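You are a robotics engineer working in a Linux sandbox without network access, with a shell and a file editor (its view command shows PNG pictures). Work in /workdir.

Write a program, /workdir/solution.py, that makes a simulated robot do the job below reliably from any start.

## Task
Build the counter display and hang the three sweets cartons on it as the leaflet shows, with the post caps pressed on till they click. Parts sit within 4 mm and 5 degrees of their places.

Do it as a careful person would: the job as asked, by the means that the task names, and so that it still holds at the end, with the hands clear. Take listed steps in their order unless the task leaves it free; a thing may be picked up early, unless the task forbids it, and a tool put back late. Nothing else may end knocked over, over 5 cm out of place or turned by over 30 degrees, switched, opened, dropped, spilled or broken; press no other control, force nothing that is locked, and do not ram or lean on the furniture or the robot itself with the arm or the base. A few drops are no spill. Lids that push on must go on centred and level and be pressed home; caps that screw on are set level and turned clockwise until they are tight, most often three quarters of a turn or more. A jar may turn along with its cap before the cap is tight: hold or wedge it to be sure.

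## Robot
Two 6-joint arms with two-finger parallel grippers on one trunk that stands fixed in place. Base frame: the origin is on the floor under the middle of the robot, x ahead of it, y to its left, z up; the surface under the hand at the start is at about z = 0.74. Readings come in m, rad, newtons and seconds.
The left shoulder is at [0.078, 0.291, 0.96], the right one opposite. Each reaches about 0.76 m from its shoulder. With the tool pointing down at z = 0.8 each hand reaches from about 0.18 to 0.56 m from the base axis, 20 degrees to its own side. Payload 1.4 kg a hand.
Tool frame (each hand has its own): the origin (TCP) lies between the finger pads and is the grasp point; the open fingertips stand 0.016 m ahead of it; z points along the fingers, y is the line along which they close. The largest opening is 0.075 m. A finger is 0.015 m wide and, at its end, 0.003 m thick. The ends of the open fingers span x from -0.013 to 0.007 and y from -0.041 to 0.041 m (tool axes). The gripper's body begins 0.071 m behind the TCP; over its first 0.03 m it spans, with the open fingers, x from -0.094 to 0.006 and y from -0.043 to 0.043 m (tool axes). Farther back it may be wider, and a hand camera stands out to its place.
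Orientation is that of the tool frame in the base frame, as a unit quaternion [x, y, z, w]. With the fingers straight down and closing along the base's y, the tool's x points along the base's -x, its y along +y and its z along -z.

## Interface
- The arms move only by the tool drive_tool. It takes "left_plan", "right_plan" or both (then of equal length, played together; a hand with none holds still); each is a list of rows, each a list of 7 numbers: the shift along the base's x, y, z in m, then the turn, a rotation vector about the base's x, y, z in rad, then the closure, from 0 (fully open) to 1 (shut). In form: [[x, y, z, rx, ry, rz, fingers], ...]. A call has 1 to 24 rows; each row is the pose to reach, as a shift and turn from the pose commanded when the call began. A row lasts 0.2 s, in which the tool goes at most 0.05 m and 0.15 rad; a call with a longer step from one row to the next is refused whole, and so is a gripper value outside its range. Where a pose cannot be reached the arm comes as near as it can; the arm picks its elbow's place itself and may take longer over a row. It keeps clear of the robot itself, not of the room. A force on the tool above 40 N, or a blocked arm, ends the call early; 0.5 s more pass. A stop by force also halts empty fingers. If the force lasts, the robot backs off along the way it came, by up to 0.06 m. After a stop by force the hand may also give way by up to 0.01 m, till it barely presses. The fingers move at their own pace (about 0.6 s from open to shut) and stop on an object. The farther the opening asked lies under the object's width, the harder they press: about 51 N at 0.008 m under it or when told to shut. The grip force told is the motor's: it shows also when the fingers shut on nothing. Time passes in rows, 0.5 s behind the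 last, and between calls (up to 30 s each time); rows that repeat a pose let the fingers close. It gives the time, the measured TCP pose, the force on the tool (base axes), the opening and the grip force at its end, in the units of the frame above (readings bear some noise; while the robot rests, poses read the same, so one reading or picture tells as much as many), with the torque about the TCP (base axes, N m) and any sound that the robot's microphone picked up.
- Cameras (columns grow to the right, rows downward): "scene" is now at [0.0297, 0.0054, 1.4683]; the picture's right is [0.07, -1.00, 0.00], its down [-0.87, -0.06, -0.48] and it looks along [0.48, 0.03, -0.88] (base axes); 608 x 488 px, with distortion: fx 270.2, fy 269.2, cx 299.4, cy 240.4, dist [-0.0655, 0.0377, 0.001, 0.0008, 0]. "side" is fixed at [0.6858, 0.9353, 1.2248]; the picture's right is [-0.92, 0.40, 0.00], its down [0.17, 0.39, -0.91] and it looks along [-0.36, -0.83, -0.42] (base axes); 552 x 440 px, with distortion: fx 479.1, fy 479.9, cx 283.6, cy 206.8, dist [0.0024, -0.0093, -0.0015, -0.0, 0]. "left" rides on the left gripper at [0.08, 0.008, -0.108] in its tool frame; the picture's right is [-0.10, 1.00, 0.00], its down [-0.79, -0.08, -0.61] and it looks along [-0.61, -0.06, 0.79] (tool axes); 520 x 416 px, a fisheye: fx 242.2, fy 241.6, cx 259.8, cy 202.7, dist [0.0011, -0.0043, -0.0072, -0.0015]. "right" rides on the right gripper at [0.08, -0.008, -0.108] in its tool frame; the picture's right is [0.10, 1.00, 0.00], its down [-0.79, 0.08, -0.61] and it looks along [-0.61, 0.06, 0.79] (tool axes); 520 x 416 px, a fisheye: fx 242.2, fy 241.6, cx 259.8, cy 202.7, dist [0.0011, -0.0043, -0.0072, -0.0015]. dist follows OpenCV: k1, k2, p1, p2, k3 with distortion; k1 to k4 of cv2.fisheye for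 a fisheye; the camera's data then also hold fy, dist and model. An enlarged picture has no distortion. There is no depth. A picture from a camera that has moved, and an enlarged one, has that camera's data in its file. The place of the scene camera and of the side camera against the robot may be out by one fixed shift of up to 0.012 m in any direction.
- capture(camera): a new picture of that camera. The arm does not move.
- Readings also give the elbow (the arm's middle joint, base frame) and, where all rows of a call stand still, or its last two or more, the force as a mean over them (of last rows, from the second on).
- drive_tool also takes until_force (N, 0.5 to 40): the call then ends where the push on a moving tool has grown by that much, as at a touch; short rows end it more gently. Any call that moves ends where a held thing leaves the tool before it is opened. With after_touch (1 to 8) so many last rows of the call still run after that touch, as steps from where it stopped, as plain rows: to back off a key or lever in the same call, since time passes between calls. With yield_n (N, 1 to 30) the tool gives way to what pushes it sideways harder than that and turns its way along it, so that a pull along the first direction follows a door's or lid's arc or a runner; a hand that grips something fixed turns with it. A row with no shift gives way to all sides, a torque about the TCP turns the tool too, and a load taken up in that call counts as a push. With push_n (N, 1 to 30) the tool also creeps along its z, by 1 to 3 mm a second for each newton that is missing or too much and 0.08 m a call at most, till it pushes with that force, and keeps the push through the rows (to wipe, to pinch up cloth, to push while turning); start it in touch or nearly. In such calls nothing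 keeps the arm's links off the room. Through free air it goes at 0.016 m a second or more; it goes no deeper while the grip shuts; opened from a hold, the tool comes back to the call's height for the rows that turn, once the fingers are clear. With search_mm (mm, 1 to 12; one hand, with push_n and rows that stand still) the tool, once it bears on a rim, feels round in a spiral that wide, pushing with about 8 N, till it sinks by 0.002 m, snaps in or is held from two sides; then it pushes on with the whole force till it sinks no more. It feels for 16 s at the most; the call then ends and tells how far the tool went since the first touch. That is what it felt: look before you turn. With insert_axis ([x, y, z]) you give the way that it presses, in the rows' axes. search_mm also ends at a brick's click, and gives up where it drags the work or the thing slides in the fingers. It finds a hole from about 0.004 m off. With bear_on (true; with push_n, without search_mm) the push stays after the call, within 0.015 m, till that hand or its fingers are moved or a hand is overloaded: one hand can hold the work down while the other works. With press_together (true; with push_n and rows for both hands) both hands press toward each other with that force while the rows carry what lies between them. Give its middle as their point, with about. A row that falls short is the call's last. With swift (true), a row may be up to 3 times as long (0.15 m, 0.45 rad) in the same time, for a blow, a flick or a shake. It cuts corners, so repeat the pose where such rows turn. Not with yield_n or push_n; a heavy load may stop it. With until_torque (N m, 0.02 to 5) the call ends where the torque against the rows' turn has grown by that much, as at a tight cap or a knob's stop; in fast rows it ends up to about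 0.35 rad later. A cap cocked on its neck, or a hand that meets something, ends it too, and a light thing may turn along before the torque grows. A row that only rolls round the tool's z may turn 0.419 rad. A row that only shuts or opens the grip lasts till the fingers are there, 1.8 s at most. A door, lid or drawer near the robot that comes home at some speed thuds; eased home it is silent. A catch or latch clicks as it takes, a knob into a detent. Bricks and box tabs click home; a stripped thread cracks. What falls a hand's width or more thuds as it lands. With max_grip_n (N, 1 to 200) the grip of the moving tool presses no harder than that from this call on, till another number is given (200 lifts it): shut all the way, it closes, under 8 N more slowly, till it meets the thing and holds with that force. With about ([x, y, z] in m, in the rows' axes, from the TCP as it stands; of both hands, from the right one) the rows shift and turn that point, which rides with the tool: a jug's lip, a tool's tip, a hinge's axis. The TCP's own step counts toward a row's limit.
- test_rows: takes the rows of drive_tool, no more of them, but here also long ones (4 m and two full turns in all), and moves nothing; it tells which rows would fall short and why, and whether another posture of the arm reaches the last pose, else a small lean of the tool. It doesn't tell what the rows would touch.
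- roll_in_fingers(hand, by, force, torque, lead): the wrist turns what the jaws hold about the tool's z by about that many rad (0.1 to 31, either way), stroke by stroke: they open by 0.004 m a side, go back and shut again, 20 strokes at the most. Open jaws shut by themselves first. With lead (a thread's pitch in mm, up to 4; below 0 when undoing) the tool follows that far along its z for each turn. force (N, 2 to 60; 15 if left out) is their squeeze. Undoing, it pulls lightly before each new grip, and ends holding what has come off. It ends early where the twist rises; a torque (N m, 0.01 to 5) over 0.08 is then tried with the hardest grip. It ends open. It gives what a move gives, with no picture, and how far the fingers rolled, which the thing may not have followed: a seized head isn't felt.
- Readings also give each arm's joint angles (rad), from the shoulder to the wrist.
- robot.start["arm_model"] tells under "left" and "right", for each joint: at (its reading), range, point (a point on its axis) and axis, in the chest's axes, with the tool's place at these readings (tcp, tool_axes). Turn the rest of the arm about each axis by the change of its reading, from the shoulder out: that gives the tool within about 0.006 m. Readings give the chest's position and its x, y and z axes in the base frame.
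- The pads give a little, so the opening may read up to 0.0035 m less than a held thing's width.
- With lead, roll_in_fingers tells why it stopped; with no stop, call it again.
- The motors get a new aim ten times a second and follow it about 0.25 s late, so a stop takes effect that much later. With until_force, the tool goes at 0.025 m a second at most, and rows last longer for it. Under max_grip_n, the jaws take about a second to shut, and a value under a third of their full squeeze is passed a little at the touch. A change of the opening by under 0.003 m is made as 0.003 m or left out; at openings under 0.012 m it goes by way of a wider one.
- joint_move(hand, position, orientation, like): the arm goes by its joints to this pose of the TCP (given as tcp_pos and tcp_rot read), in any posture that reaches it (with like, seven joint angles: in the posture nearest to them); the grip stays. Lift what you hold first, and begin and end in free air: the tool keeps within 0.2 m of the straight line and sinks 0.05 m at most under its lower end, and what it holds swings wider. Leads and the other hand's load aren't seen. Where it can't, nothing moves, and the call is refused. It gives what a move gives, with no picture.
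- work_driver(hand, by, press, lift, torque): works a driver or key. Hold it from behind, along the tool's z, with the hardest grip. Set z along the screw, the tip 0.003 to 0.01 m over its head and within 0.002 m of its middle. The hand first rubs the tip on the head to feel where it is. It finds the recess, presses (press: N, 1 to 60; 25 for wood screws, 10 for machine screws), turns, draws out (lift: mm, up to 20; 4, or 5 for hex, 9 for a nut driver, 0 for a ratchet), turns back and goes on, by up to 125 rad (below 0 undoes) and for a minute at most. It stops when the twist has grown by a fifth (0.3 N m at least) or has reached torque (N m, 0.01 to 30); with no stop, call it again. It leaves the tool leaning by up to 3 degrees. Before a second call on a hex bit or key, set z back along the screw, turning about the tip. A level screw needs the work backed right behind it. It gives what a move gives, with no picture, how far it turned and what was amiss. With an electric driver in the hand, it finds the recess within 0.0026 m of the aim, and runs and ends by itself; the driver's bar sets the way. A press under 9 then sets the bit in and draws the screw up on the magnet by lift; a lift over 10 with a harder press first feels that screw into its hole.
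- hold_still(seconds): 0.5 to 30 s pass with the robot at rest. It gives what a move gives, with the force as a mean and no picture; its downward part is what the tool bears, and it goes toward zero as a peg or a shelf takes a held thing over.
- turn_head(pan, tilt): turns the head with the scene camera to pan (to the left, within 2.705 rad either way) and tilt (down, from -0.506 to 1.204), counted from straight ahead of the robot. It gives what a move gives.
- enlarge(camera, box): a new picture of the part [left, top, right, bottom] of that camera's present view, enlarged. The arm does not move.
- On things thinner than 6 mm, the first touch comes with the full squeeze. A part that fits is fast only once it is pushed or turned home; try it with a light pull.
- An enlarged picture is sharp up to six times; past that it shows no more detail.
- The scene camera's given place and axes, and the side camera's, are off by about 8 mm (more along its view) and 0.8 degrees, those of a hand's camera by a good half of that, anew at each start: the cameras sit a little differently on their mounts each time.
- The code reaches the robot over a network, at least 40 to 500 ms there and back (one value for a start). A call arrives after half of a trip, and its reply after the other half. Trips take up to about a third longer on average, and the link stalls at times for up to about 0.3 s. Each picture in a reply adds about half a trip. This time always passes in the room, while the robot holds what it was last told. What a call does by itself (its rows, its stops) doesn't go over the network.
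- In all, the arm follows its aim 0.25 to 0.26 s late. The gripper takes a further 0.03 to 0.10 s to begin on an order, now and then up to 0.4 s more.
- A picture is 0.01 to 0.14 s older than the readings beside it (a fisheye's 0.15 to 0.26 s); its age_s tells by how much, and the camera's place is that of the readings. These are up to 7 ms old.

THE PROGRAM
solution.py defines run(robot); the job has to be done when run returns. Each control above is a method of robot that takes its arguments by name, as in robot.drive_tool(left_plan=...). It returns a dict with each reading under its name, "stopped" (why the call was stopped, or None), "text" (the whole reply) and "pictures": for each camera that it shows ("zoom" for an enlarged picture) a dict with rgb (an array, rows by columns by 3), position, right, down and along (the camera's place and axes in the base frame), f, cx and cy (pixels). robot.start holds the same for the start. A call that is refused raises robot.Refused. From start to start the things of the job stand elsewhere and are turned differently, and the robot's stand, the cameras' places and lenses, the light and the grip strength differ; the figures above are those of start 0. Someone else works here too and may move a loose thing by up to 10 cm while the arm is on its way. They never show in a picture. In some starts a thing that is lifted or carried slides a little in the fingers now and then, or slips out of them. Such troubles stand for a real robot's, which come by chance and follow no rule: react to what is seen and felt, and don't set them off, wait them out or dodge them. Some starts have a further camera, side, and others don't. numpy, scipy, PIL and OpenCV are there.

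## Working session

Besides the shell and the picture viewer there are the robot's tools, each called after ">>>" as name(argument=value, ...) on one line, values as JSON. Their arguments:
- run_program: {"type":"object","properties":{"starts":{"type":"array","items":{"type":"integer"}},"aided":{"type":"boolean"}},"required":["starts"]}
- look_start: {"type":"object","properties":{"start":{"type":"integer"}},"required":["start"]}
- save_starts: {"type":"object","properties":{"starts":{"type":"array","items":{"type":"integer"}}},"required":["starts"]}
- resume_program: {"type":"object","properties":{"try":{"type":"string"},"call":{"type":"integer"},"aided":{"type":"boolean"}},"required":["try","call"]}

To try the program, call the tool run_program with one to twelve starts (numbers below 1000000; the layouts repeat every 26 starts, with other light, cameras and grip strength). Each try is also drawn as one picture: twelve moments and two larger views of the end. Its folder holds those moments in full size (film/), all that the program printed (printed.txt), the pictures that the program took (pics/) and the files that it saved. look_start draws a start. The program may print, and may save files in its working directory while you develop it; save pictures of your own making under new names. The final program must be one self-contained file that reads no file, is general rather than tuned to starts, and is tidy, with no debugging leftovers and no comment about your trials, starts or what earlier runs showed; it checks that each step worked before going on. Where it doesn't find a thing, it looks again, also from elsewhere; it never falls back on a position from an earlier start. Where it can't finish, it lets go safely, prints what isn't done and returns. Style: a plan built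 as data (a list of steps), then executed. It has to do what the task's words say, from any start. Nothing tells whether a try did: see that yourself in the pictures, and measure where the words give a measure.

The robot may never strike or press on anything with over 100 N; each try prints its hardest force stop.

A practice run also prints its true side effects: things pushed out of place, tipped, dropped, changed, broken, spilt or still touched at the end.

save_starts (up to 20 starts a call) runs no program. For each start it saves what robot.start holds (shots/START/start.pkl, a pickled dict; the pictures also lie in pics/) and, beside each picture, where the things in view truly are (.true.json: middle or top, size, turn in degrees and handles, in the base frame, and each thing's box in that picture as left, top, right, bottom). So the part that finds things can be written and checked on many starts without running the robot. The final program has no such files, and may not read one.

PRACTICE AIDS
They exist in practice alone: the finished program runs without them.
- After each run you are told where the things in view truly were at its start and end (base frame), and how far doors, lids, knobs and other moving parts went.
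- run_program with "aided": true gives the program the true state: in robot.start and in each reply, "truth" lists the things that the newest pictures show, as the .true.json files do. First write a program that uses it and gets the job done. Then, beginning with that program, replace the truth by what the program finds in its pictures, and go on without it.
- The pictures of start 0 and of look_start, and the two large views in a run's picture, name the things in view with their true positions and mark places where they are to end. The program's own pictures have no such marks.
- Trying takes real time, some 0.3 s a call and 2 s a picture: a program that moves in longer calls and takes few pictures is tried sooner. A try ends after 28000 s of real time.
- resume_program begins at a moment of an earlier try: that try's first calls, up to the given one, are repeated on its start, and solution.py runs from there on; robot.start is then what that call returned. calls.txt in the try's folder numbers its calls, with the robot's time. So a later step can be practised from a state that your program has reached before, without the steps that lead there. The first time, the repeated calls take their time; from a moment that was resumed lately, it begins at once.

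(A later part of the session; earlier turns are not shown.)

>>> run_program(starts=[208,209,211,217,221,222,224,227,233,214,225,215], aided=true)

```text
start 208: the program ran to its end; ended at 555 s after 416 calls; force stops 1, the hardest at 40 N; side effects: stand hook0 is still touched; picture: runs/024_start208/film.png
truly, at the start (base frame, m): grooved post middle [0.51, -0.15, 0.874], turned -90.0 degrees; grooved post middle [0.51, -0.24, 0.874], turned -90.0 degrees; plain pegboard middle [0.385, 0.395, 0.784], turned -90.0 degrees; notched pegboard middle [0.475, 0.395, 0.791], turned -90.0 degrees; header sign middle [0.295, 0.395, 0.774], turned -90.0 degrees; display hook middle [0.388, -0.14, 0.781], turned -90.0 degrees; red sweets carton middle [0.247, -0.093, 0.797], turned 167.0 degrees; display hook middle [0.388, -0.21, 0.781], turned -90.0 degrees; yellow sweets carton middle [0.225, -0.247, 0.797], turned -21.0 degrees; display hook middle [0.388, -0.28, 0.781], turned -90.0 degrees; pink sweets carton middle [0.265, -0.363, 0.797], turned 104.0 degrees; post cap middle [0.212, 0.353, 0.757], turned 118.0 degrees; post cap middle [0.521, 0.086, 0.757], turned 89.0 degrees; stand board middle [0.385, 0.08, 0.769], turned -90.0 degrees; stand foot middle [0.415, 0.08, 0.771], turned -90.0 degrees
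truly, at the end (base frame, m): grooved post middle [0.439, 0.2, 0.884], turned -90.0 degrees; grooved post middle [0.439, -0.04, 0.884], turned -90.0 degrees; plain pegboard middle [0.439, 0.079, 0.829], turned -90.0 degrees; notched pegboard middle [0.439, 0.081, 0.906], turned -90.0 degrees; header sign middle [0.295, 0.395, 0.774], turned -90.0 degrees; display hook middle [0.324, 0.202, 1.006], turned -105.0 degrees; red sweets carton middle [0.246, -0.093, 0.797], turned 167.0 degrees; display hook middle [0.386, -0.21, 0.78], turned -90.0 degrees; yellow sweets carton middle [0.224, -0.247, 0.797], turned -21.0 degrees; display hook middle [0.386, -0.28, 0.78], turned -90.0 degrees; pink sweets carton middle [0.263, -0.363, 0.797], turned 104.0 degrees; post cap middle [0.212, 0.353, 0.757], turned 118.0 degrees; post cap middle [0.52, 0.086, 0.757], turned 89.0 degrees; stand board middle [0.384, 0.08, 0.769], turned -90.0 degrees; stand foot middle [0.414, 0.08, 0.771], turned -90.0 degrees; leaflet middle [0.686, 0.37, 0.873], turned -89.0 degrees
Setback: the left hand did not get hold of the plain pegboard.
Setback: the notched pegboard is not where it was.
Setback: the left hand did not get hold of the notched pegboard.
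Setback: the left hand did not get hold of the notched pegboard.
Setback: the left hand did not get hold of the notched pegboard.
Setback: the notched pegboard is not where it was.
Setback: the hook is not where it was.
Setback: the left hand did not get hold of the hook.
Setback: the left arm did not get through: stopped in row 4 (left hand): the force on the tool passed its limit at 40 N (the readings are from after the stop); the commanded pose is now the measured one.
Setback: the hook is not to be made out in the left hand.
Setback: the hook is not to be made out in the left hand.
Setback: the hook is not to be made out in the left hand.
Setback: the hook is not to be made out in the left hand.
Setback: the hook is not to be made out in the left hand.
Not done: the left hook into its notch.
Not done: the middle hook into its notch.
Not done: the right hook into its notch.
Not done: the sign into the grooves.
Not done: the left cap onto its post.
Not done: the left cap pressed till it clicks.
Not done: the right cap onto its post.
Not done: the right cap pressed till it clicks.
Not done: the red carton onto the left hook.
Not done: the yellow carton onto the middle hook.
Not done: the pink carton onto the right hook.

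start 209: the program ran to its end; ended at 224 s after 99 calls; force stops 0; side effects: stand post1 is still touched; picture: runs/024_start209/film.png
truly, at the start (base frame, m): grooved post middle [0.56, -0.15, 0.874], turned -90.0 degrees; grooved post middle [0.56, -0.24, 0.874], turned -90.0 degrees; plain pegboard middle [0.435, 0.395, 0.784], turned -90.0 degrees; notched pegboard middle [0.525, 0.395, 0.791], turned -90.0 degrees; header sign middle [0.345, 0.395, 0.774], turned -90.0 degrees; display hook middle [0.438, -0.14, 0.781], turned -90.0 degrees; red sweets carton middle [0.295, 0.19, 0.797], turned 35.0 degrees; display hook middle [0.438, -0.21, 0.781], turned -90.0 degrees; yellow sweets carton middle [0.351, -0.086, 0.797], turned 58.0 degrees; display hook middle [0.438, -0.28, 0.781], turned -90.0 degrees; pink sweets carton middle [0.42, -0.447, 0.757], turned 17.0 degrees; post cap middle [0.299, 0.426, 0.757], turned -103.0 degrees; post cap middle [0.288, -0.047, 0.757], turned -104.0 degrees; stand board middle [0.435, 0.08, 0.769], turned -90.0 degrees; stand foot middle [0.465, 0.08, 0.771], turned -90.0 degrees
truly, at the end (base frame, m): grooved post middle [0.49, 0.2, 0.884], turned -90.0 degrees; grooved post middle [0.495, -0.04, 0.893], turned -89.0 degrees; plain pegboard middle [0.435, 0.395, 0.784], turned -90.0 degrees; notched pegboard middle [0.525, 0.395, 0.791], turned -90.0 degrees; header sign middle [0.345, 0.395, 0.774], turned -90.0 degrees; display hook middle [0.437, -0.14, 0.78], turned -90.0 degrees; red sweets carton middle [0.295, 0.19, 0.797], turned 35.0 degrees; display hook middle [0.437, -0.21, 0.78], turned -90.0 degrees; yellow sweets carton middle [0.351, -0.086, 0.797], turned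 58.0 degrees; display hook middle [0.437, -0.28, 0.78], turned -90.0 degrees; pink sweets carton middle [0.42, -0.447, 0.757], turned 17.0 degrees; post cap middle [0.299, 0.426, 0.757], turned -103.0 degrees; post cap middle [0.288, -0.047, 0.757], turned -104.0 degrees; stand foot middle [0.465, 0.08, 0.771], turned -90.0 degrees; stand board middle [0.435, 0.08, 0.769], turned -90.0 degrees
Setback: the post has turned too far in the fingers.
Setback: there is nowhere to put the post down.
Setback: there is nowhere to put the post down.
Setback: there is nowhere to put the post down.
Setback: there is nowhere to put the post down.
Setback: there is nowhere to put the post down.
Setback: there is nowhere to put the post down.
Setback: there is nowhere to put the post down.
Not done: the right post into the foot.
Not done: the plain pegboard into the grooves.
Not done: the notched pegboard into the grooves.
Not done: the left hook into its notch.
Not done: the middle hook into its notch.
Not done: the right hook into its notch.
Not done: the sign into the grooves.
Not done: the left cap onto its post.
Not done: the left cap pressed till it clicks.
Not done: the right cap onto its post.
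Not done: the right cap pressed till it clicks.
Not done: the red carton onto the left hook.
Not done: the yellow carton onto the middle hook.
Not done: the pink carton onto the right hook.

start 211: the program ran to its end; ended at 779 s after 475 calls; force stops 0; side effects: none; picture: runs/024_start211/film.png
truly, at the start (base frame, m): grooved post middle [0.61, -0.15, 0.874], turned -90.0 degrees; grooved post middle [0.61, -0.24, 0.874], turned -90.0 degrees; plain pegboard middle [0.485, 0.395, 0.784], turned -90.0 degrees; notched pegboard middle [0.575, 0.395, 0.791], turned -90.0 degrees; header sign middle [0.395, 0.395, 0.774], turned -90.0 degrees; display hook middle [0.488, -0.14, 0.781], turned -90.0 degrees; red sweets carton middle [0.32, -0.336, 0.797], turned 100.0 degrees; display hook middle [0.488, -0.21, 0.781], turned -90.0 degrees; yellow sweets carton middle [0.409, -0.287, 0.797], turned -116.0 degrees; display hook middle [0.488, -0.28, 0.781], turned -90.0 degrees; pink sweets carton middle [0.362, -0.038, 0.797], turned 61.0 degrees; post cap middle [0.348, 0.436, 0.757], turned 10.0 degrees; post cap middle [0.664, -0.127, 0.757], turned -67.0 degrees; stand board middle [0.485, 0.08, 0.769], turned -90.0 degrees; stand foot middle [0.515, 0.08, 0.771], turned -90.0 degrees
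truly, at the end (base frame, m): grooved post middle [0.539, 0.2, 0.884], turned -90.0 degrees; grooved post middle [0.539, -0.04, 0.884], turned -90.0 degrees; plain pegboard middle [0.54, 0.081, 0.829], turned -90.0 degrees; notched pegboard middle [0.538, 0.081, 0.906], turned -90.0 degrees; header sign middle [0.537, 0.08, 0.974], turned 90.0 degrees; display hook middle [0.51, 0.151, 0.922], turned -90.0 degrees; red sweets carton middle [0.5, 0.151, 0.872], turned -90.0 degrees; display hook middle [0.51, 0.081, 0.922], turned -90.0 degrees; yellow sweets carton middle [0.501, 0.081, 0.872], turned -91.0 degrees; display hook middle [0.51, 0.01, 0.922], turned -90.0 degrees; pink sweets carton middle [0.502, 0.011, 0.872], turned 91.0 degrees; post cap middle [0.537, 0.2, 1.009], turned -90.0 degrees; post cap middle [0.537, -0.04, 1.009], turned -90.0 degrees

start 217: the program ran to its end; ended at 745 s after 503 calls; force stops 0; side effects: none; picture: runs/024_start217/film.png
truly, at the start (base frame, m): grooved post middle [0.61, -0.25, 0.874], turned -90.0 degrees; grooved post middle [0.61, -0.34, 0.874], turned -90.0 degrees; plain pegboard middle [0.485, 0.295, 0.784], turned -90.0 degrees; notched pegboard middle [0.575, 0.295, 0.791], turned -90.0 degrees; header sign middle [0.395, 0.295, 0.774], turned -90.0 degrees; display hook middle [0.488, -0.24, 0.781], turned -90.0 degrees; red sweets carton middle [0.5, -0.461, 0.797], turned -157.0 degrees; display hook middle [0.488, -0.31, 0.781], turned -90.0 degrees; yellow sweets carton middle [0.394, -0.281, 0.797], turned -23.0 degrees; display hook middle [0.488, -0.38, 0.781], turned -90.0 degrees; pink sweets carton middle [0.361, -0.469, 0.797], turned -75.0 degrees; post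 cap middle [0.624, 0.025, 0.757], turned -149.0 degrees; post cap middle [0.411, -0.143, 0.757], turned 12.0 degrees
truly, at the end (base frame, m): grooved post middle [0.539, 0.1, 0.884], turned -90.0 degrees; grooved post middle [0.539, -0.14, 0.884], turned -90.0 degrees; plain pegboard middle [0.54, -0.02, 0.829], turned 90.0 degrees; notched pegboard middle [0.539, -0.02, 0.906], turned -90.0 degrees; header sign middle [0.538, -0.02, 0.974], turned -90.0 degrees; display hook middle [0.511, 0.051, 0.922], turned -90.0 degrees; red sweets carton middle [0.501, 0.051, 0.872], turned -91.0 degrees; display hook middle [0.511, -0.019, 0.922], turned -90.0 degrees; yellow sweets carton middle [0.504, -0.019, 0.872], turned -89.0 degrees; display hook middle [0.511, -0.09, 0.922], turned -90.0 degrees; pink sweets carton middle [0.503, -0.09, 0.872], turned -90.0 degrees; post cap middle [0.538, 0.1, 1.009], turned -90.0 degrees; post cap middle [0.538, -0.14, 1.009], turned -90.0 degrees

start 221: the program ran to its end; ended at 821 s after 500 calls; force stops 0; side effects: none; picture: runs/024_start221/film.png
truly, at the start (base frame, m): grooved post middle [0.56, -0.25, 0.874], turned -90.0 degrees; grooved post middle [0.56, -0.34, 0.874], turned -90.0 degrees; plain pegboard middle [0.435, 0.295, 0.784], turned -90.0 degrees; notched pegboard middle [0.525, 0.295, 0.791], turned -90.0 degrees; header sign middle [0.345, 0.295, 0.774], turned -90.0 degrees; display hook middle [0.438, -0.24, 0.781], turned -90.0 degrees; red sweets carton middle [0.324, -0.408, 0.797], turned 138.0 degrees; display hook middle [0.438, -0.31, 0.781], turned -90.0 degrees; yellow sweets carton middle [0.327, -0.031, 0.797], turned -75.0 degrees; display hook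 middle [0.438, -0.38, 0.781], turned -90.0 degrees; pink sweets carton middle [0.4, -0.539, 0.757], turned -176.0 degrees; post cap middle [0.292, 0.067, 0.757], turned -169.0 degrees; post cap middle [0.282, 0.161, 0.757], turned 83.0 degrees; stand board middle [0.435, -0.02, 0.769], turned -90.0 degrees; stand foot middle [0.465, -0.02, 0.771], turned -90.0 degrees
truly, at the end (base frame, m): grooved post middle [0.489, 0.1, 0.884], turned -90.0 degrees; grooved post middle [0.489, -0.14, 0.884], turned -90.0 degrees; plain pegboard middle [0.49, -0.021, 0.829], turned -90.0 degrees; notched pegboard middle [0.489, -0.02, 0.906], turned -90.0 degrees; header sign middle [0.488, -0.02, 0.974], turned -90.0 degrees; display hook middle [0.461, 0.051, 0.922], turned -90.0 degrees; red sweets carton middle [0.452, 0.05, 0.872], turned 92.0 degrees; display hook middle [0.461, -0.02, 0.922], turned -90.0 degrees; yellow sweets carton middle [0.453, -0.02, 0.872], turned -90.0 degrees; display hook middle [0.461, -0.09, 0.922], turned -90.0 degrees; pink sweets carton middle [0.452, -0.09, 0.872], turned -90.0 degrees; post cap middle [0.488, -0.14, 1.009], turned -90.0 degrees; post cap middle [0.488, 0.1, 1.009], turned 90.0 degrees

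start 222: the program ran to its end; ended at 756 s after 488 calls; force stops 0; side effects: none; picture: runs/024_start222/film.png
truly, at the start (base frame, m): grooved post middle [0.51, -0.2, 0.874], turned -90.0 degrees; grooved post middle [0.51, -0.29, 0.874], turned -90.0 degrees; plain pegboard middle [0.385, 0.345, 0.784], turned -90.0 degrees; notched pegboard middle [0.475, 0.345, 0.791], turned -90.0 degrees; header sign middle [0.295, 0.345, 0.774], turned -90.0 degrees; display hook middle [0.388, -0.19, 0.781], turned -90.0 degrees; red sweets carton middle [0.545, -0.12, 0.797], turned 29.0 degrees; display hook middle [0.388, -0.26, 0.781], turned -90.0 degrees; yellow sweets carton middle [0.496, -0.348, 0.797], turned 159.0 degrees; display hook middle [0.388, -0.33, 0.781], turned -90.0 degrees; pink sweets carton middle [0.285, -0.274, 0.797], turned 150.0 degrees; post cap middle [0.293, 0.101, 0.757], turned -73.0 degrees; post cap middle [0.572, 0.048, 0.754], turned 137.0 degrees; stand foot middle [0.415, 0.03, 0.771], turned -90.0 degrees; stand board middle [0.385, 0.03, 0.769], turned -90.0 degrees
truly, at the end (base frame, m): grooved post middle [0.439, 0.15, 0.884], turned -90.0 degrees; grooved post middle [0.439, -0.09, 0.884], turned -90.0 degrees; plain pegboard middle [0.44, 0.03, 0.829], turned 90.0 degrees; notched pegboard middle [0.439, 0.031, 0.906], turned -90.0 degrees; header sign middle [0.438, 0.03, 0.974], turned 90.0 degrees; display hook middle [0.411, 0.1, 0.922], turned -90.0 degrees; red sweets carton middle [0.4, 0.1, 0.872], turned -90.0 degrees; display hook middle [0.411, 0.031, 0.922], turned -90.0 degrees; yellow sweets carton middle [0.402, 0.031, 0.872], turned 92.0 degrees; display hook middle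 [0.411, -0.04, 0.922], turned -90.0 degrees; pink sweets carton middle [0.403, -0.039, 0.872], turned -90.0 degrees; post cap middle [0.438, 0.15, 1.009], turned 90.0 degrees; post cap middle [0.438, -0.09, 1.009], turned 90.0 degrees

start 224: the program ran to its end; ended at 1856 s after 644 calls; force stops 0; side effects: none; picture: runs/024_start224/film.png
truly, at the start (base frame, m): grooved post middle [0.51, -0.2, 0.874], turned -90.0 degrees; grooved post middle [0.51, -0.29, 0.874], turned -90.0 degrees; plain pegboard middle [0.385, 0.345, 0.784], turned -90.0 degrees; notched pegboard middle [0.475, 0.345, 0.791], turned -90.0 degrees; header sign middle [0.295, 0.345, 0.774], turned -90.0 degrees; display hook middle [0.388, -0.19, 0.781], turned -90.0 degrees; red sweets carton middle [0.267, -0.027, 0.797], turned 176.0 degrees; display hook middle [0.388, -0.26, 0.781], turned -90.0 degrees; yellow sweets carton middle [0.32, -0.496, 0.757], turned 156.0 degrees; display hook middle [0.388, -0.33, 0.781], turned -90.0 degrees; pink sweets carton middle [0.242, -0.3, 0.797], turned -114.0 degrees; post cap middle [0.285, 0.184, 0.757], turned -16.0 degrees; post cap middle [0.55, -0.148, 0.757], turned 148.0 degrees; stand board middle [0.385, 0.03, 0.769], turned -90.0 degrees; stand foot middle [0.415, 0.03, 0.771], turned -90.0 degrees
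truly, at the end (base frame, m): grooved post middle [0.535, 0.136, 0.763], turned -126.0 degrees; grooved post middle [0.44, 0.153, 0.884], turned -90.0 degrees; plain pegboard middle [0.385, 0.347, 0.784], turned -90.0 degrees; notched pegboard middle [0.475, 0.347, 0.791], turned -90.0 degrees; header sign middle [0.295, 0.347, 0.774], turned -90.0 degrees; display hook middle [0.388, -0.188, 0.78], turned -90.0 degrees; red sweets carton middle [0.267, -0.025, 0.797], turned 176.0 degrees; display hook middle [0.388, -0.258, 0.78], turned -90.0 degrees; yellow sweets carton middle [0.32, -0.496, 0.757], turned 156.0 degrees; display hook middle [0.388, -0.328, 0.78], turned -90.0 degrees; pink sweets carton middle [0.242, -0.298, 0.797], turned -114.0 degrees; post cap middle [0.285, 0.186, 0.757], turned -16.0 degrees; post cap middle [0.55, -0.146, 0.757], turned 148.0 degrees
Setback: the post is not to be made out in the right hand.
Setback: the right arm did not get through: None.
Setback: the post is not to be made out in the right hand.
Setback: the post is not to be made out in the right hand.
Setback: the post slipped out of the right hand.
Setback: no post is to be found.
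Setback: no post is to be found.
Setback: no post is to be found.
Setback: no post is to be found.
Setback: no post is to be found.
Setback: no post is to be found.
Setback: no post is to be found.
Setback: no post is to be found.
Not done: the right post into the foot.
Not done: the plain pegboard into the grooves.
Not done: the notched pegboard into the grooves.
Not done: the left hook into its notch.
Not done: the middle hook into its notch.
Not done: the right hook into its notch.
Not done: the sign into the grooves.
Not done: the left cap onto its post.
Not done: the left cap pressed till it clicks.
Not done: the right cap onto its post.
Not done: the right cap pressed till it clicks.
Not done: the red carton onto the left hook.
Not done: the yellow carton onto the middle hook.
Not done: the pink carton onto the right hook.

start 227: the program did not end by itself; ended at 47 s after 27 calls; force stops 0; side effects: none; picture: runs/024_start227/film.png
truly, at the start (base frame, m): grooved post middle [0.46, -0.1, 0.874], turned -90.0 degrees; grooved post middle [0.46, -0.19, 0.874], turned -90.0 degrees; plain pegboard middle [0.335, 0.445, 0.784], turned -90.0 degrees; notched pegboard middle [0.425, 0.445, 0.791], turned -90.0 degrees; header sign middle [0.245, 0.445, 0.774], turned -90.0 degrees; display hook middle [0.338, -0.09, 0.781], turned -90.0 degrees; red sweets carton middle [0.574, -0.015, 0.757], turned -114.0 degrees; display hook middle [0.338, -0.16, 0.781], turned -90.0 degrees; yellow sweets carton middle [0.265, -0.395, 0.757], turned -157.0 degrees; display hook middle [0.338, -0.23, 0.781], turned -90.0 degrees; pink sweets carton middle [0.256, -0.196, 0.797], turned -84.0 degrees; post cap middle [0.463, 0.225, 0.757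], turned 146.0 degrees; post cap middle [0.19, 0.22, 0.757], turned -49.0 degrees; stand foot middle [0.365, 0.13, 0.771], turned -90.0 degrees; stand board middle [0.335, 0.13, 0.769], turned -90.0 degrees; leaflet middle [0.646, 0.408, 0.873], turned -93.0 degrees
truly, at the end (base frame, m): grooved post middle [0.46, -0.1, 0.874], turned -90.0 degrees; grooved post middle [0.46, -0.19, 0.874], turned -90.0 degrees; plain pegboard middle [0.335, 0.445, 0.784], turned -90.0 degrees; notched pegboard middle [0.425, 0.445, 0.791], turned -90.0 degrees; header sign middle [0.245, 0.445, 0.774], turned -90.0 degrees; display hook middle [0.338, -0.09, 0.781], turned -90.0 degrees; red sweets carton middle [0.574, -0.015, 0.757], turned -114.0 degrees; display hook middle [0.338, -0.16, 0.781], turned -90.0 degrees; yellow sweets carton middle [0.265, -0.395, 0.757], turned -157.0 degrees; display hook middle [0.338, -0.23, 0.781], turned -90.0 degrees; pink sweets carton middle [0.256, -0.196, 0.797], turned -84.0 degrees; post cap middle [0.463, 0.225, 0.757], turned 146.0 degrees; post cap middle [0.19, 0.22, 0.757], turned -49.0 degrees

start 233: the program did not end by itself; ended at 8 s after 11 calls; force stops 0; side effects: none; picture: runs/024_start233/film.png
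truly, at the start (base frame, m): grooved post middle [0.61, -0.25, 0.874], turned -90.0 degrees; grooved post middle [0.61, -0.34, 0.874], turned -90.0 degrees; plain pegboard middle [0.485, 0.295, 0.784], turned -90.0 degrees; notched pegboard middle [0.575, 0.295, 0.791], turned -90.0 degrees; header sign middle [0.395, 0.295, 0.774], turned -90.0 degrees; display hook middle [0.488, -0.24, 0.781], turned -90.0 degrees; red sweets carton middle [0.36, -0.319, 0.797], turned 168.0 degrees; display hook middle [0.488, -0.31, 0.781], turned -90.0 degrees; yellow sweets carton middle [0.35, -0.489, 0.794], turned -106.0 degrees; display hook middle [0.488, -0.38, 0.781], turned -90.0 degrees; pink sweets carton middle [0.386, -0.529, 0.757], turned 146.0 degrees; post cap middle [0.359, 0.252, 0.757], turned -156.0 degrees; post cap middle [0.368, -0.102, 0.757], turned -115.0 degrees; stand board middle [0.485, -0.02, 0.769], turned -90.0 degrees; stand foot middle [0.515, -0.02, 0.771], turned -90.0 degrees
truly, at the end (base frame, m): grooved post middle [0.61, -0.25, 0.874], turned -90.0 degrees; grooved post middle [0.61, -0.34, 0.874], turned -90.0 degrees; plain pegboard middle [0.485, 0.295, 0.784], turned -90.0 degrees; notched pegboard middle [0.575, 0.295, 0.791], turned -90.0 degrees; header sign middle [0.395, 0.295, 0.774], turned -90.0 degrees; display hook middle [0.488, -0.24, 0.781], turned -90.0 degrees; red sweets carton middle [0.36, -0.319, 0.797], turned 168.0 degrees; display hook middle [0.488, -0.31, 0.781], turned -90.0 degrees; yellow sweets carton middle [0.35, -0.489, 0.794], turned -106.0 degrees; display hook middle [0.488, -0.38, 0.781], turned -90.0 degrees; pink sweets carton middle [0.386, -0.529, 0.757], turned 146.0 degrees;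 post cap middle [0.359, 0.252, 0.757], turned -156.0 degrees; post cap middle [0.368, -0.102, 0.757], turned -115.0 degrees

start 214: the program ran to its end; ended at 947 s after 555 calls; force stops 0; side effects: none; picture: runs/024_start214/film.png
truly, at the start (base frame, m): grooved post middle [0.51, -0.15, 0.874], turned -90.0 degrees; grooved post middle [0.51, -0.24, 0.874], turned -90.0 degrees; plain pegboard middle [0.385, 0.395, 0.784], turned -90.0 degrees; notched pegboard middle [0.475, 0.395, 0.791], turned -90.0 degrees; header sign middle [0.295, 0.395, 0.774], turned -90.0 degrees; display hook middle [0.388, -0.14, 0.781], turned -90.0 degrees; red sweets carton middle [0.274, 0.002, 0.797], turned -138.0 degrees; display hook middle [0.388, -0.21, 0.781], turned -90.0 degrees; yellow sweets carton middle [0.291, -0.078, 0.797], turned -61.0 degrees; display hook middle [0.388, -0.28, 0.781], turned -90.0 degrees; pink sweets carton middle [0.267, -0.353, 0.797], turned 2.0 degrees; post cap middle [0.213, -0.083, 0.757], turned -140.0 degrees; post cap middle [0.581, -0.02, 0.752], turned -79.0 degrees; stand board middle [0.385, 0.08, 0.769], turned -90.0 degrees; stand foot middle [0.415, 0.08, 0.771], turned -90.0 degrees
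truly, at the end (base frame, m): grooved post middle [0.438, 0.2, 0.884], turned -90.0 degrees; grooved post middle [0.439, -0.04, 0.884], turned -90.0 degrees; plain pegboard middle [0.44, 0.08, 0.829], turned 90.0 degrees; notched pegboard middle [0.438, 0.081, 0.906], turned -90.0 degrees; header sign middle [0.437, 0.081, 0.974], turned 90.0 degrees; display hook middle [0.41, 0.152, 0.922], turned -90.0 degrees; red sweets carton middle [0.403, 0.152, 0.872], turned 92.0 degrees; display hook middle [0.41, 0.081, 0.922], turned -90.0 degrees; yellow sweets carton middle [0.4, 0.081, 0.872], turned 91.0 degrees; display hook middle [0.41, 0.012, 0.922], turned -90.0 degrees; pink sweets carton middle [0.402, 0.012, 0.872], turned -90.0 degrees; post cap middle [0.437, 0.2, 1.009], turned 90.0 degrees; post cap middle [0.437, -0.04, 1.009], turned -90.0 degrees

start 225: the program ran to its end; ended at 874 s after 498 calls; force stops 0; side effects: none; picture: runs/024_start225/film.png
truly, at the start (base frame, m): grooved post middle [0.56, -0.2, 0.874], turned -90.0 degrees; grooved post middle [0.56, -0.29, 0.874], turned -90.0 degrees; plain pegboard middle [0.435, 0.345, 0.784], turned -90.0 degrees; notched pegboard middle [0.525, 0.345, 0.791], turned -90.0 degrees; header sign middle [0.345, 0.345, 0.774], turned -90.0 degrees; display hook middle [0.438, -0.19, 0.781], turned -90.0 degrees; red sweets carton middle [0.528, -0.378, 0.797], turned 46.0 degrees; display hook middle [0.438, -0.26, 0.781], turned -90.0 degrees; yellow sweets carton middle [0.286, -0.071, 0.797], turned 145.0 degrees; display hook middle [0.438, -0.33, 0.781], turned -90.0 degrees; pink sweets carton middle [0.681, -0.253, 0.757], turned -90.0 degrees; post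 cap middle [0.244, -0.244, 0.752], turned 91.0 degrees; post cap middle [0.342, -0.165, 0.757], turned 118.0 degrees; stand board middle [0.435, 0.03, 0.769], turned -90.0 degrees; stand foot middle [0.465, 0.03, 0.771], turned -90.0 degrees
truly, at the end (base frame, m): grooved post middle [0.489, 0.15, 0.884], turned -90.0 degrees; grooved post middle [0.489, -0.09, 0.884], turned -90.0 degrees; plain pegboard middle [0.49, 0.031, 0.829], turned 90.0 degrees; notched pegboard middle [0.489, 0.031, 0.906], turned -90.0 degrees; header sign middle [0.488, 0.03, 0.974], turned -90.0 degrees; display hook middle [0.461, 0.1, 0.922], turned -90.0 degrees; red sweets carton middle [0.451, 0.1, 0.872], turned 90.0 degrees; display hook middle [0.461, 0.03, 0.922], turned -90.0 degrees; yellow sweets carton middle [0.451, 0.03, 0.872], turned -91.0 degrees; display hook middle [0.461, -0.04, 0.922], turned -90.0 degrees; pink sweets carton middle [0.452, -0.039, 0.872], turned -90.0 degrees; post cap middle [0.489, -0.09, 1.009], turned -90.0 degrees; post cap middle [0.488, 0.15, 1.009], turned -90.0 degrees

start 215: the program ran to its end; ended at 1786 s after 695 calls; force stops 0; side effects: none; picture: runs/024_start215/film.png
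truly, at the start (base frame, m): grooved post middle [0.51, -0.15, 0.874], turned -90.0 degrees; grooved post middle [0.51, -0.24, 0.874], turned -90.0 degrees; plain pegboard middle [0.385, 0.395, 0.784], turned -90.0 degrees; notched pegboard middle [0.475, 0.395, 0.791], turned -90.0 degrees; header sign middle [0.295, 0.395, 0.774], turned -90.0 degrees; display hook middle [0.388, -0.14, 0.781], turned -90.0 degrees; red sweets carton middle [0.246, -0.052, 0.797], turned 55.0 degrees; display hook middle [0.388, -0.21, 0.781], turned -90.0 degrees; yellow sweets carton middle [0.357, -0.326, 0.797], turned 6.0 degrees; display hook middle [0.388, -0.28, 0.781], turned -90.0 degrees; pink sweets carton middle [0.525, -0.316, 0.797], turned -159.0 degrees; post cap middle [0.187, 0.374, 0.752], turned 87.0 degrees; post cap middle [0.479, -0.196, 0.757], turned -37.0 degrees; stand board middle [0.385, 0.08, 0.769], turned -90.0 degrees; stand foot middle [0.415, 0.08, 0.771], turned -90.0 degrees
truly, at the end (base frame, m): grooved post middle [0.44, 0.2, 0.884], turned -90.0 degrees; grooved post middle [0.44, -0.04, 0.884], turned -90.0 degrees; plain pegboard middle [0.44, 0.079, 0.829], turned -90.0 degrees; notched pegboard middle [0.44, 0.079, 0.906], turned -90.0 degrees; header sign middle [0.44, 0.079, 0.974], turned 90.0 degrees; display hook middle [0.412, 0.149, 0.922], turned -90.0 degrees; red sweets carton middle [0.246, -0.052, 0.797], turned 55.0 degrees; display hook middle [0.412, 0.079, 0.922], turned -90.0 degrees; yellow sweets carton middle [0.357, -0.326, 0.797], turned 6.0 degrees; display hook middle [0.412, 0.01, 0.922], turned -90.0 degrees; pink sweets carton middle [0.525, -0.316, 0.797], turned -159.0 degrees; post cap middle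 [0.187, 0.374, 0.752], turned 87.0 degrees; post cap middle [0.44, 0.2, 1.009], turned 90.0 degrees
Setback: the cap is not where it was.
Setback: no cap is to be found.
Setback: no cap is to be found.
Setback: no cap is to be found.
Setback: no cap is to be found.
Setback: no cap is to be found.
Setback: no cap is to be found.
Setback: no cap is to be found.
Setback: no cap is to be found.
Not done: the right cap onto its post.
Not done: the right cap pressed till it clicks.
Not done: the red carton onto the left hook.
Not done: the yellow carton onto the middle hook.
Not done: the pink carton onto the right hook.
```

```bash
cd /workdir; for s in 227 233; do echo == $s; cat runs/024_start$s/printed.txt | tail -5 | cut -c1-200; tail -4 runs/024_start$s/trace.txt | cut -c1-200; ls -la --time-style=full-iso runs/024_start$s | awk '{print $7,$9}' | cut -c1-8,19-; done; free -m; df -h /workdir | tail -1; ls -lad --time-style=full-iso runs/024*/film.png | awk '{print $7,$9}'| cut -c1-8,19-
```

```text
== 227
[27 46/142] found yellow carton [-100.0, -525.0, 8.0] ERR[-0.0, 0.1, 0.2] yaw-0 tilt 90/90 v0.43 m0.60(t90) v0.43 m0.60(t90) v0.43 m0.60(t90)
[27 46/144] found pink carton [-109.0, -326.0, 48.0] ERR[-0.1, -0.2, 0.1] yaw-0 tilt 0/0 v0.88 m0.52(t0) v0.88 m0.52(t0) v0.88 m0.52(t0)
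[27 46/146] way round 0.00 0.00 0.00 
[27 46/146] found cap [98.0, 95.0, 8.0] ERR[0.1, 0.2, -0.3] yaw-2 tilt 0/0 v0.93 m0.61(t0) v0.93 m0.61(t0) v0.93 m0.61(t0)
 
13:35:25 .
13:32:03 ..
00:00:00 calls.txt
13:35:25 film
00:00:00 film.png
13:34:29 looks
13:34:16 pics
13:32:01 printed.txt
13:34:20 replies.pkl
13:32:01 solution.py
13:34:29 trace.txt
== 233
[11 6/19] found yellow carton [-166.0, -468.0, 47.0] ERR[-1.2, 0.6, 1.6] yaw-0 tilt 14/14 v0.89 m0.62(t14) v0.89 m0.62(t14) v0.79 m0.24(t0)
[11 6/21] found pink carton [-129.0, -510.0, 8.0] ERR[-0.3, -0.8, 0.1] yaw0 tilt 90/90 v0.79 m0.60(t90) v0.79 m0.59(t90) v0.79 m0.58(t90)
[11 6/50] way round 0.00 -0.50 0.50 
[11 6/50] found cap [-146.0, -82.0, 8.0] ERR[0.5, -0.1, -0.4] yaw-0 tilt 0/0 v0.97 m0.61(t0) v0.97 m0.68(t4) v0.98 m0.69(t6)
 
13:33:36 .
13:32:03 ..
00:00:00 calls.txt
13:33:36 film
00:00:00 film.png
13:32:13 looks
13:31:37 pics
13:31:22 printed.txt
13:31:37 replies.pkl
13:31:22 solution.py
13:32:13 trace.txt
               total        used        free      shared  buff/cache   available
Mem:            3984         375        2669          13        1184        3608
Swap:              0           0           0
/dev/vda        252G   14G   68G  18% /
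00:00:00 runs/024_start208/film.png
00:00:00 runs/024_start209/film.png
00:00:00 runs/024_start211/film.png
00:00:00 runs/024_start214/film.png
00:00:00 runs/024_start215/film.png
00:00:00 runs/024_start217/film.png
00:00:00 runs/024_start221/film.png
00:00:00 runs/024_start222/film.png
00:00:00 runs/024_start224/film.png
00:00:00 runs/024_start225/film.png
00:00:00 runs/024_start227/film.png
00:00:00 runs/024_start233/film.png
```

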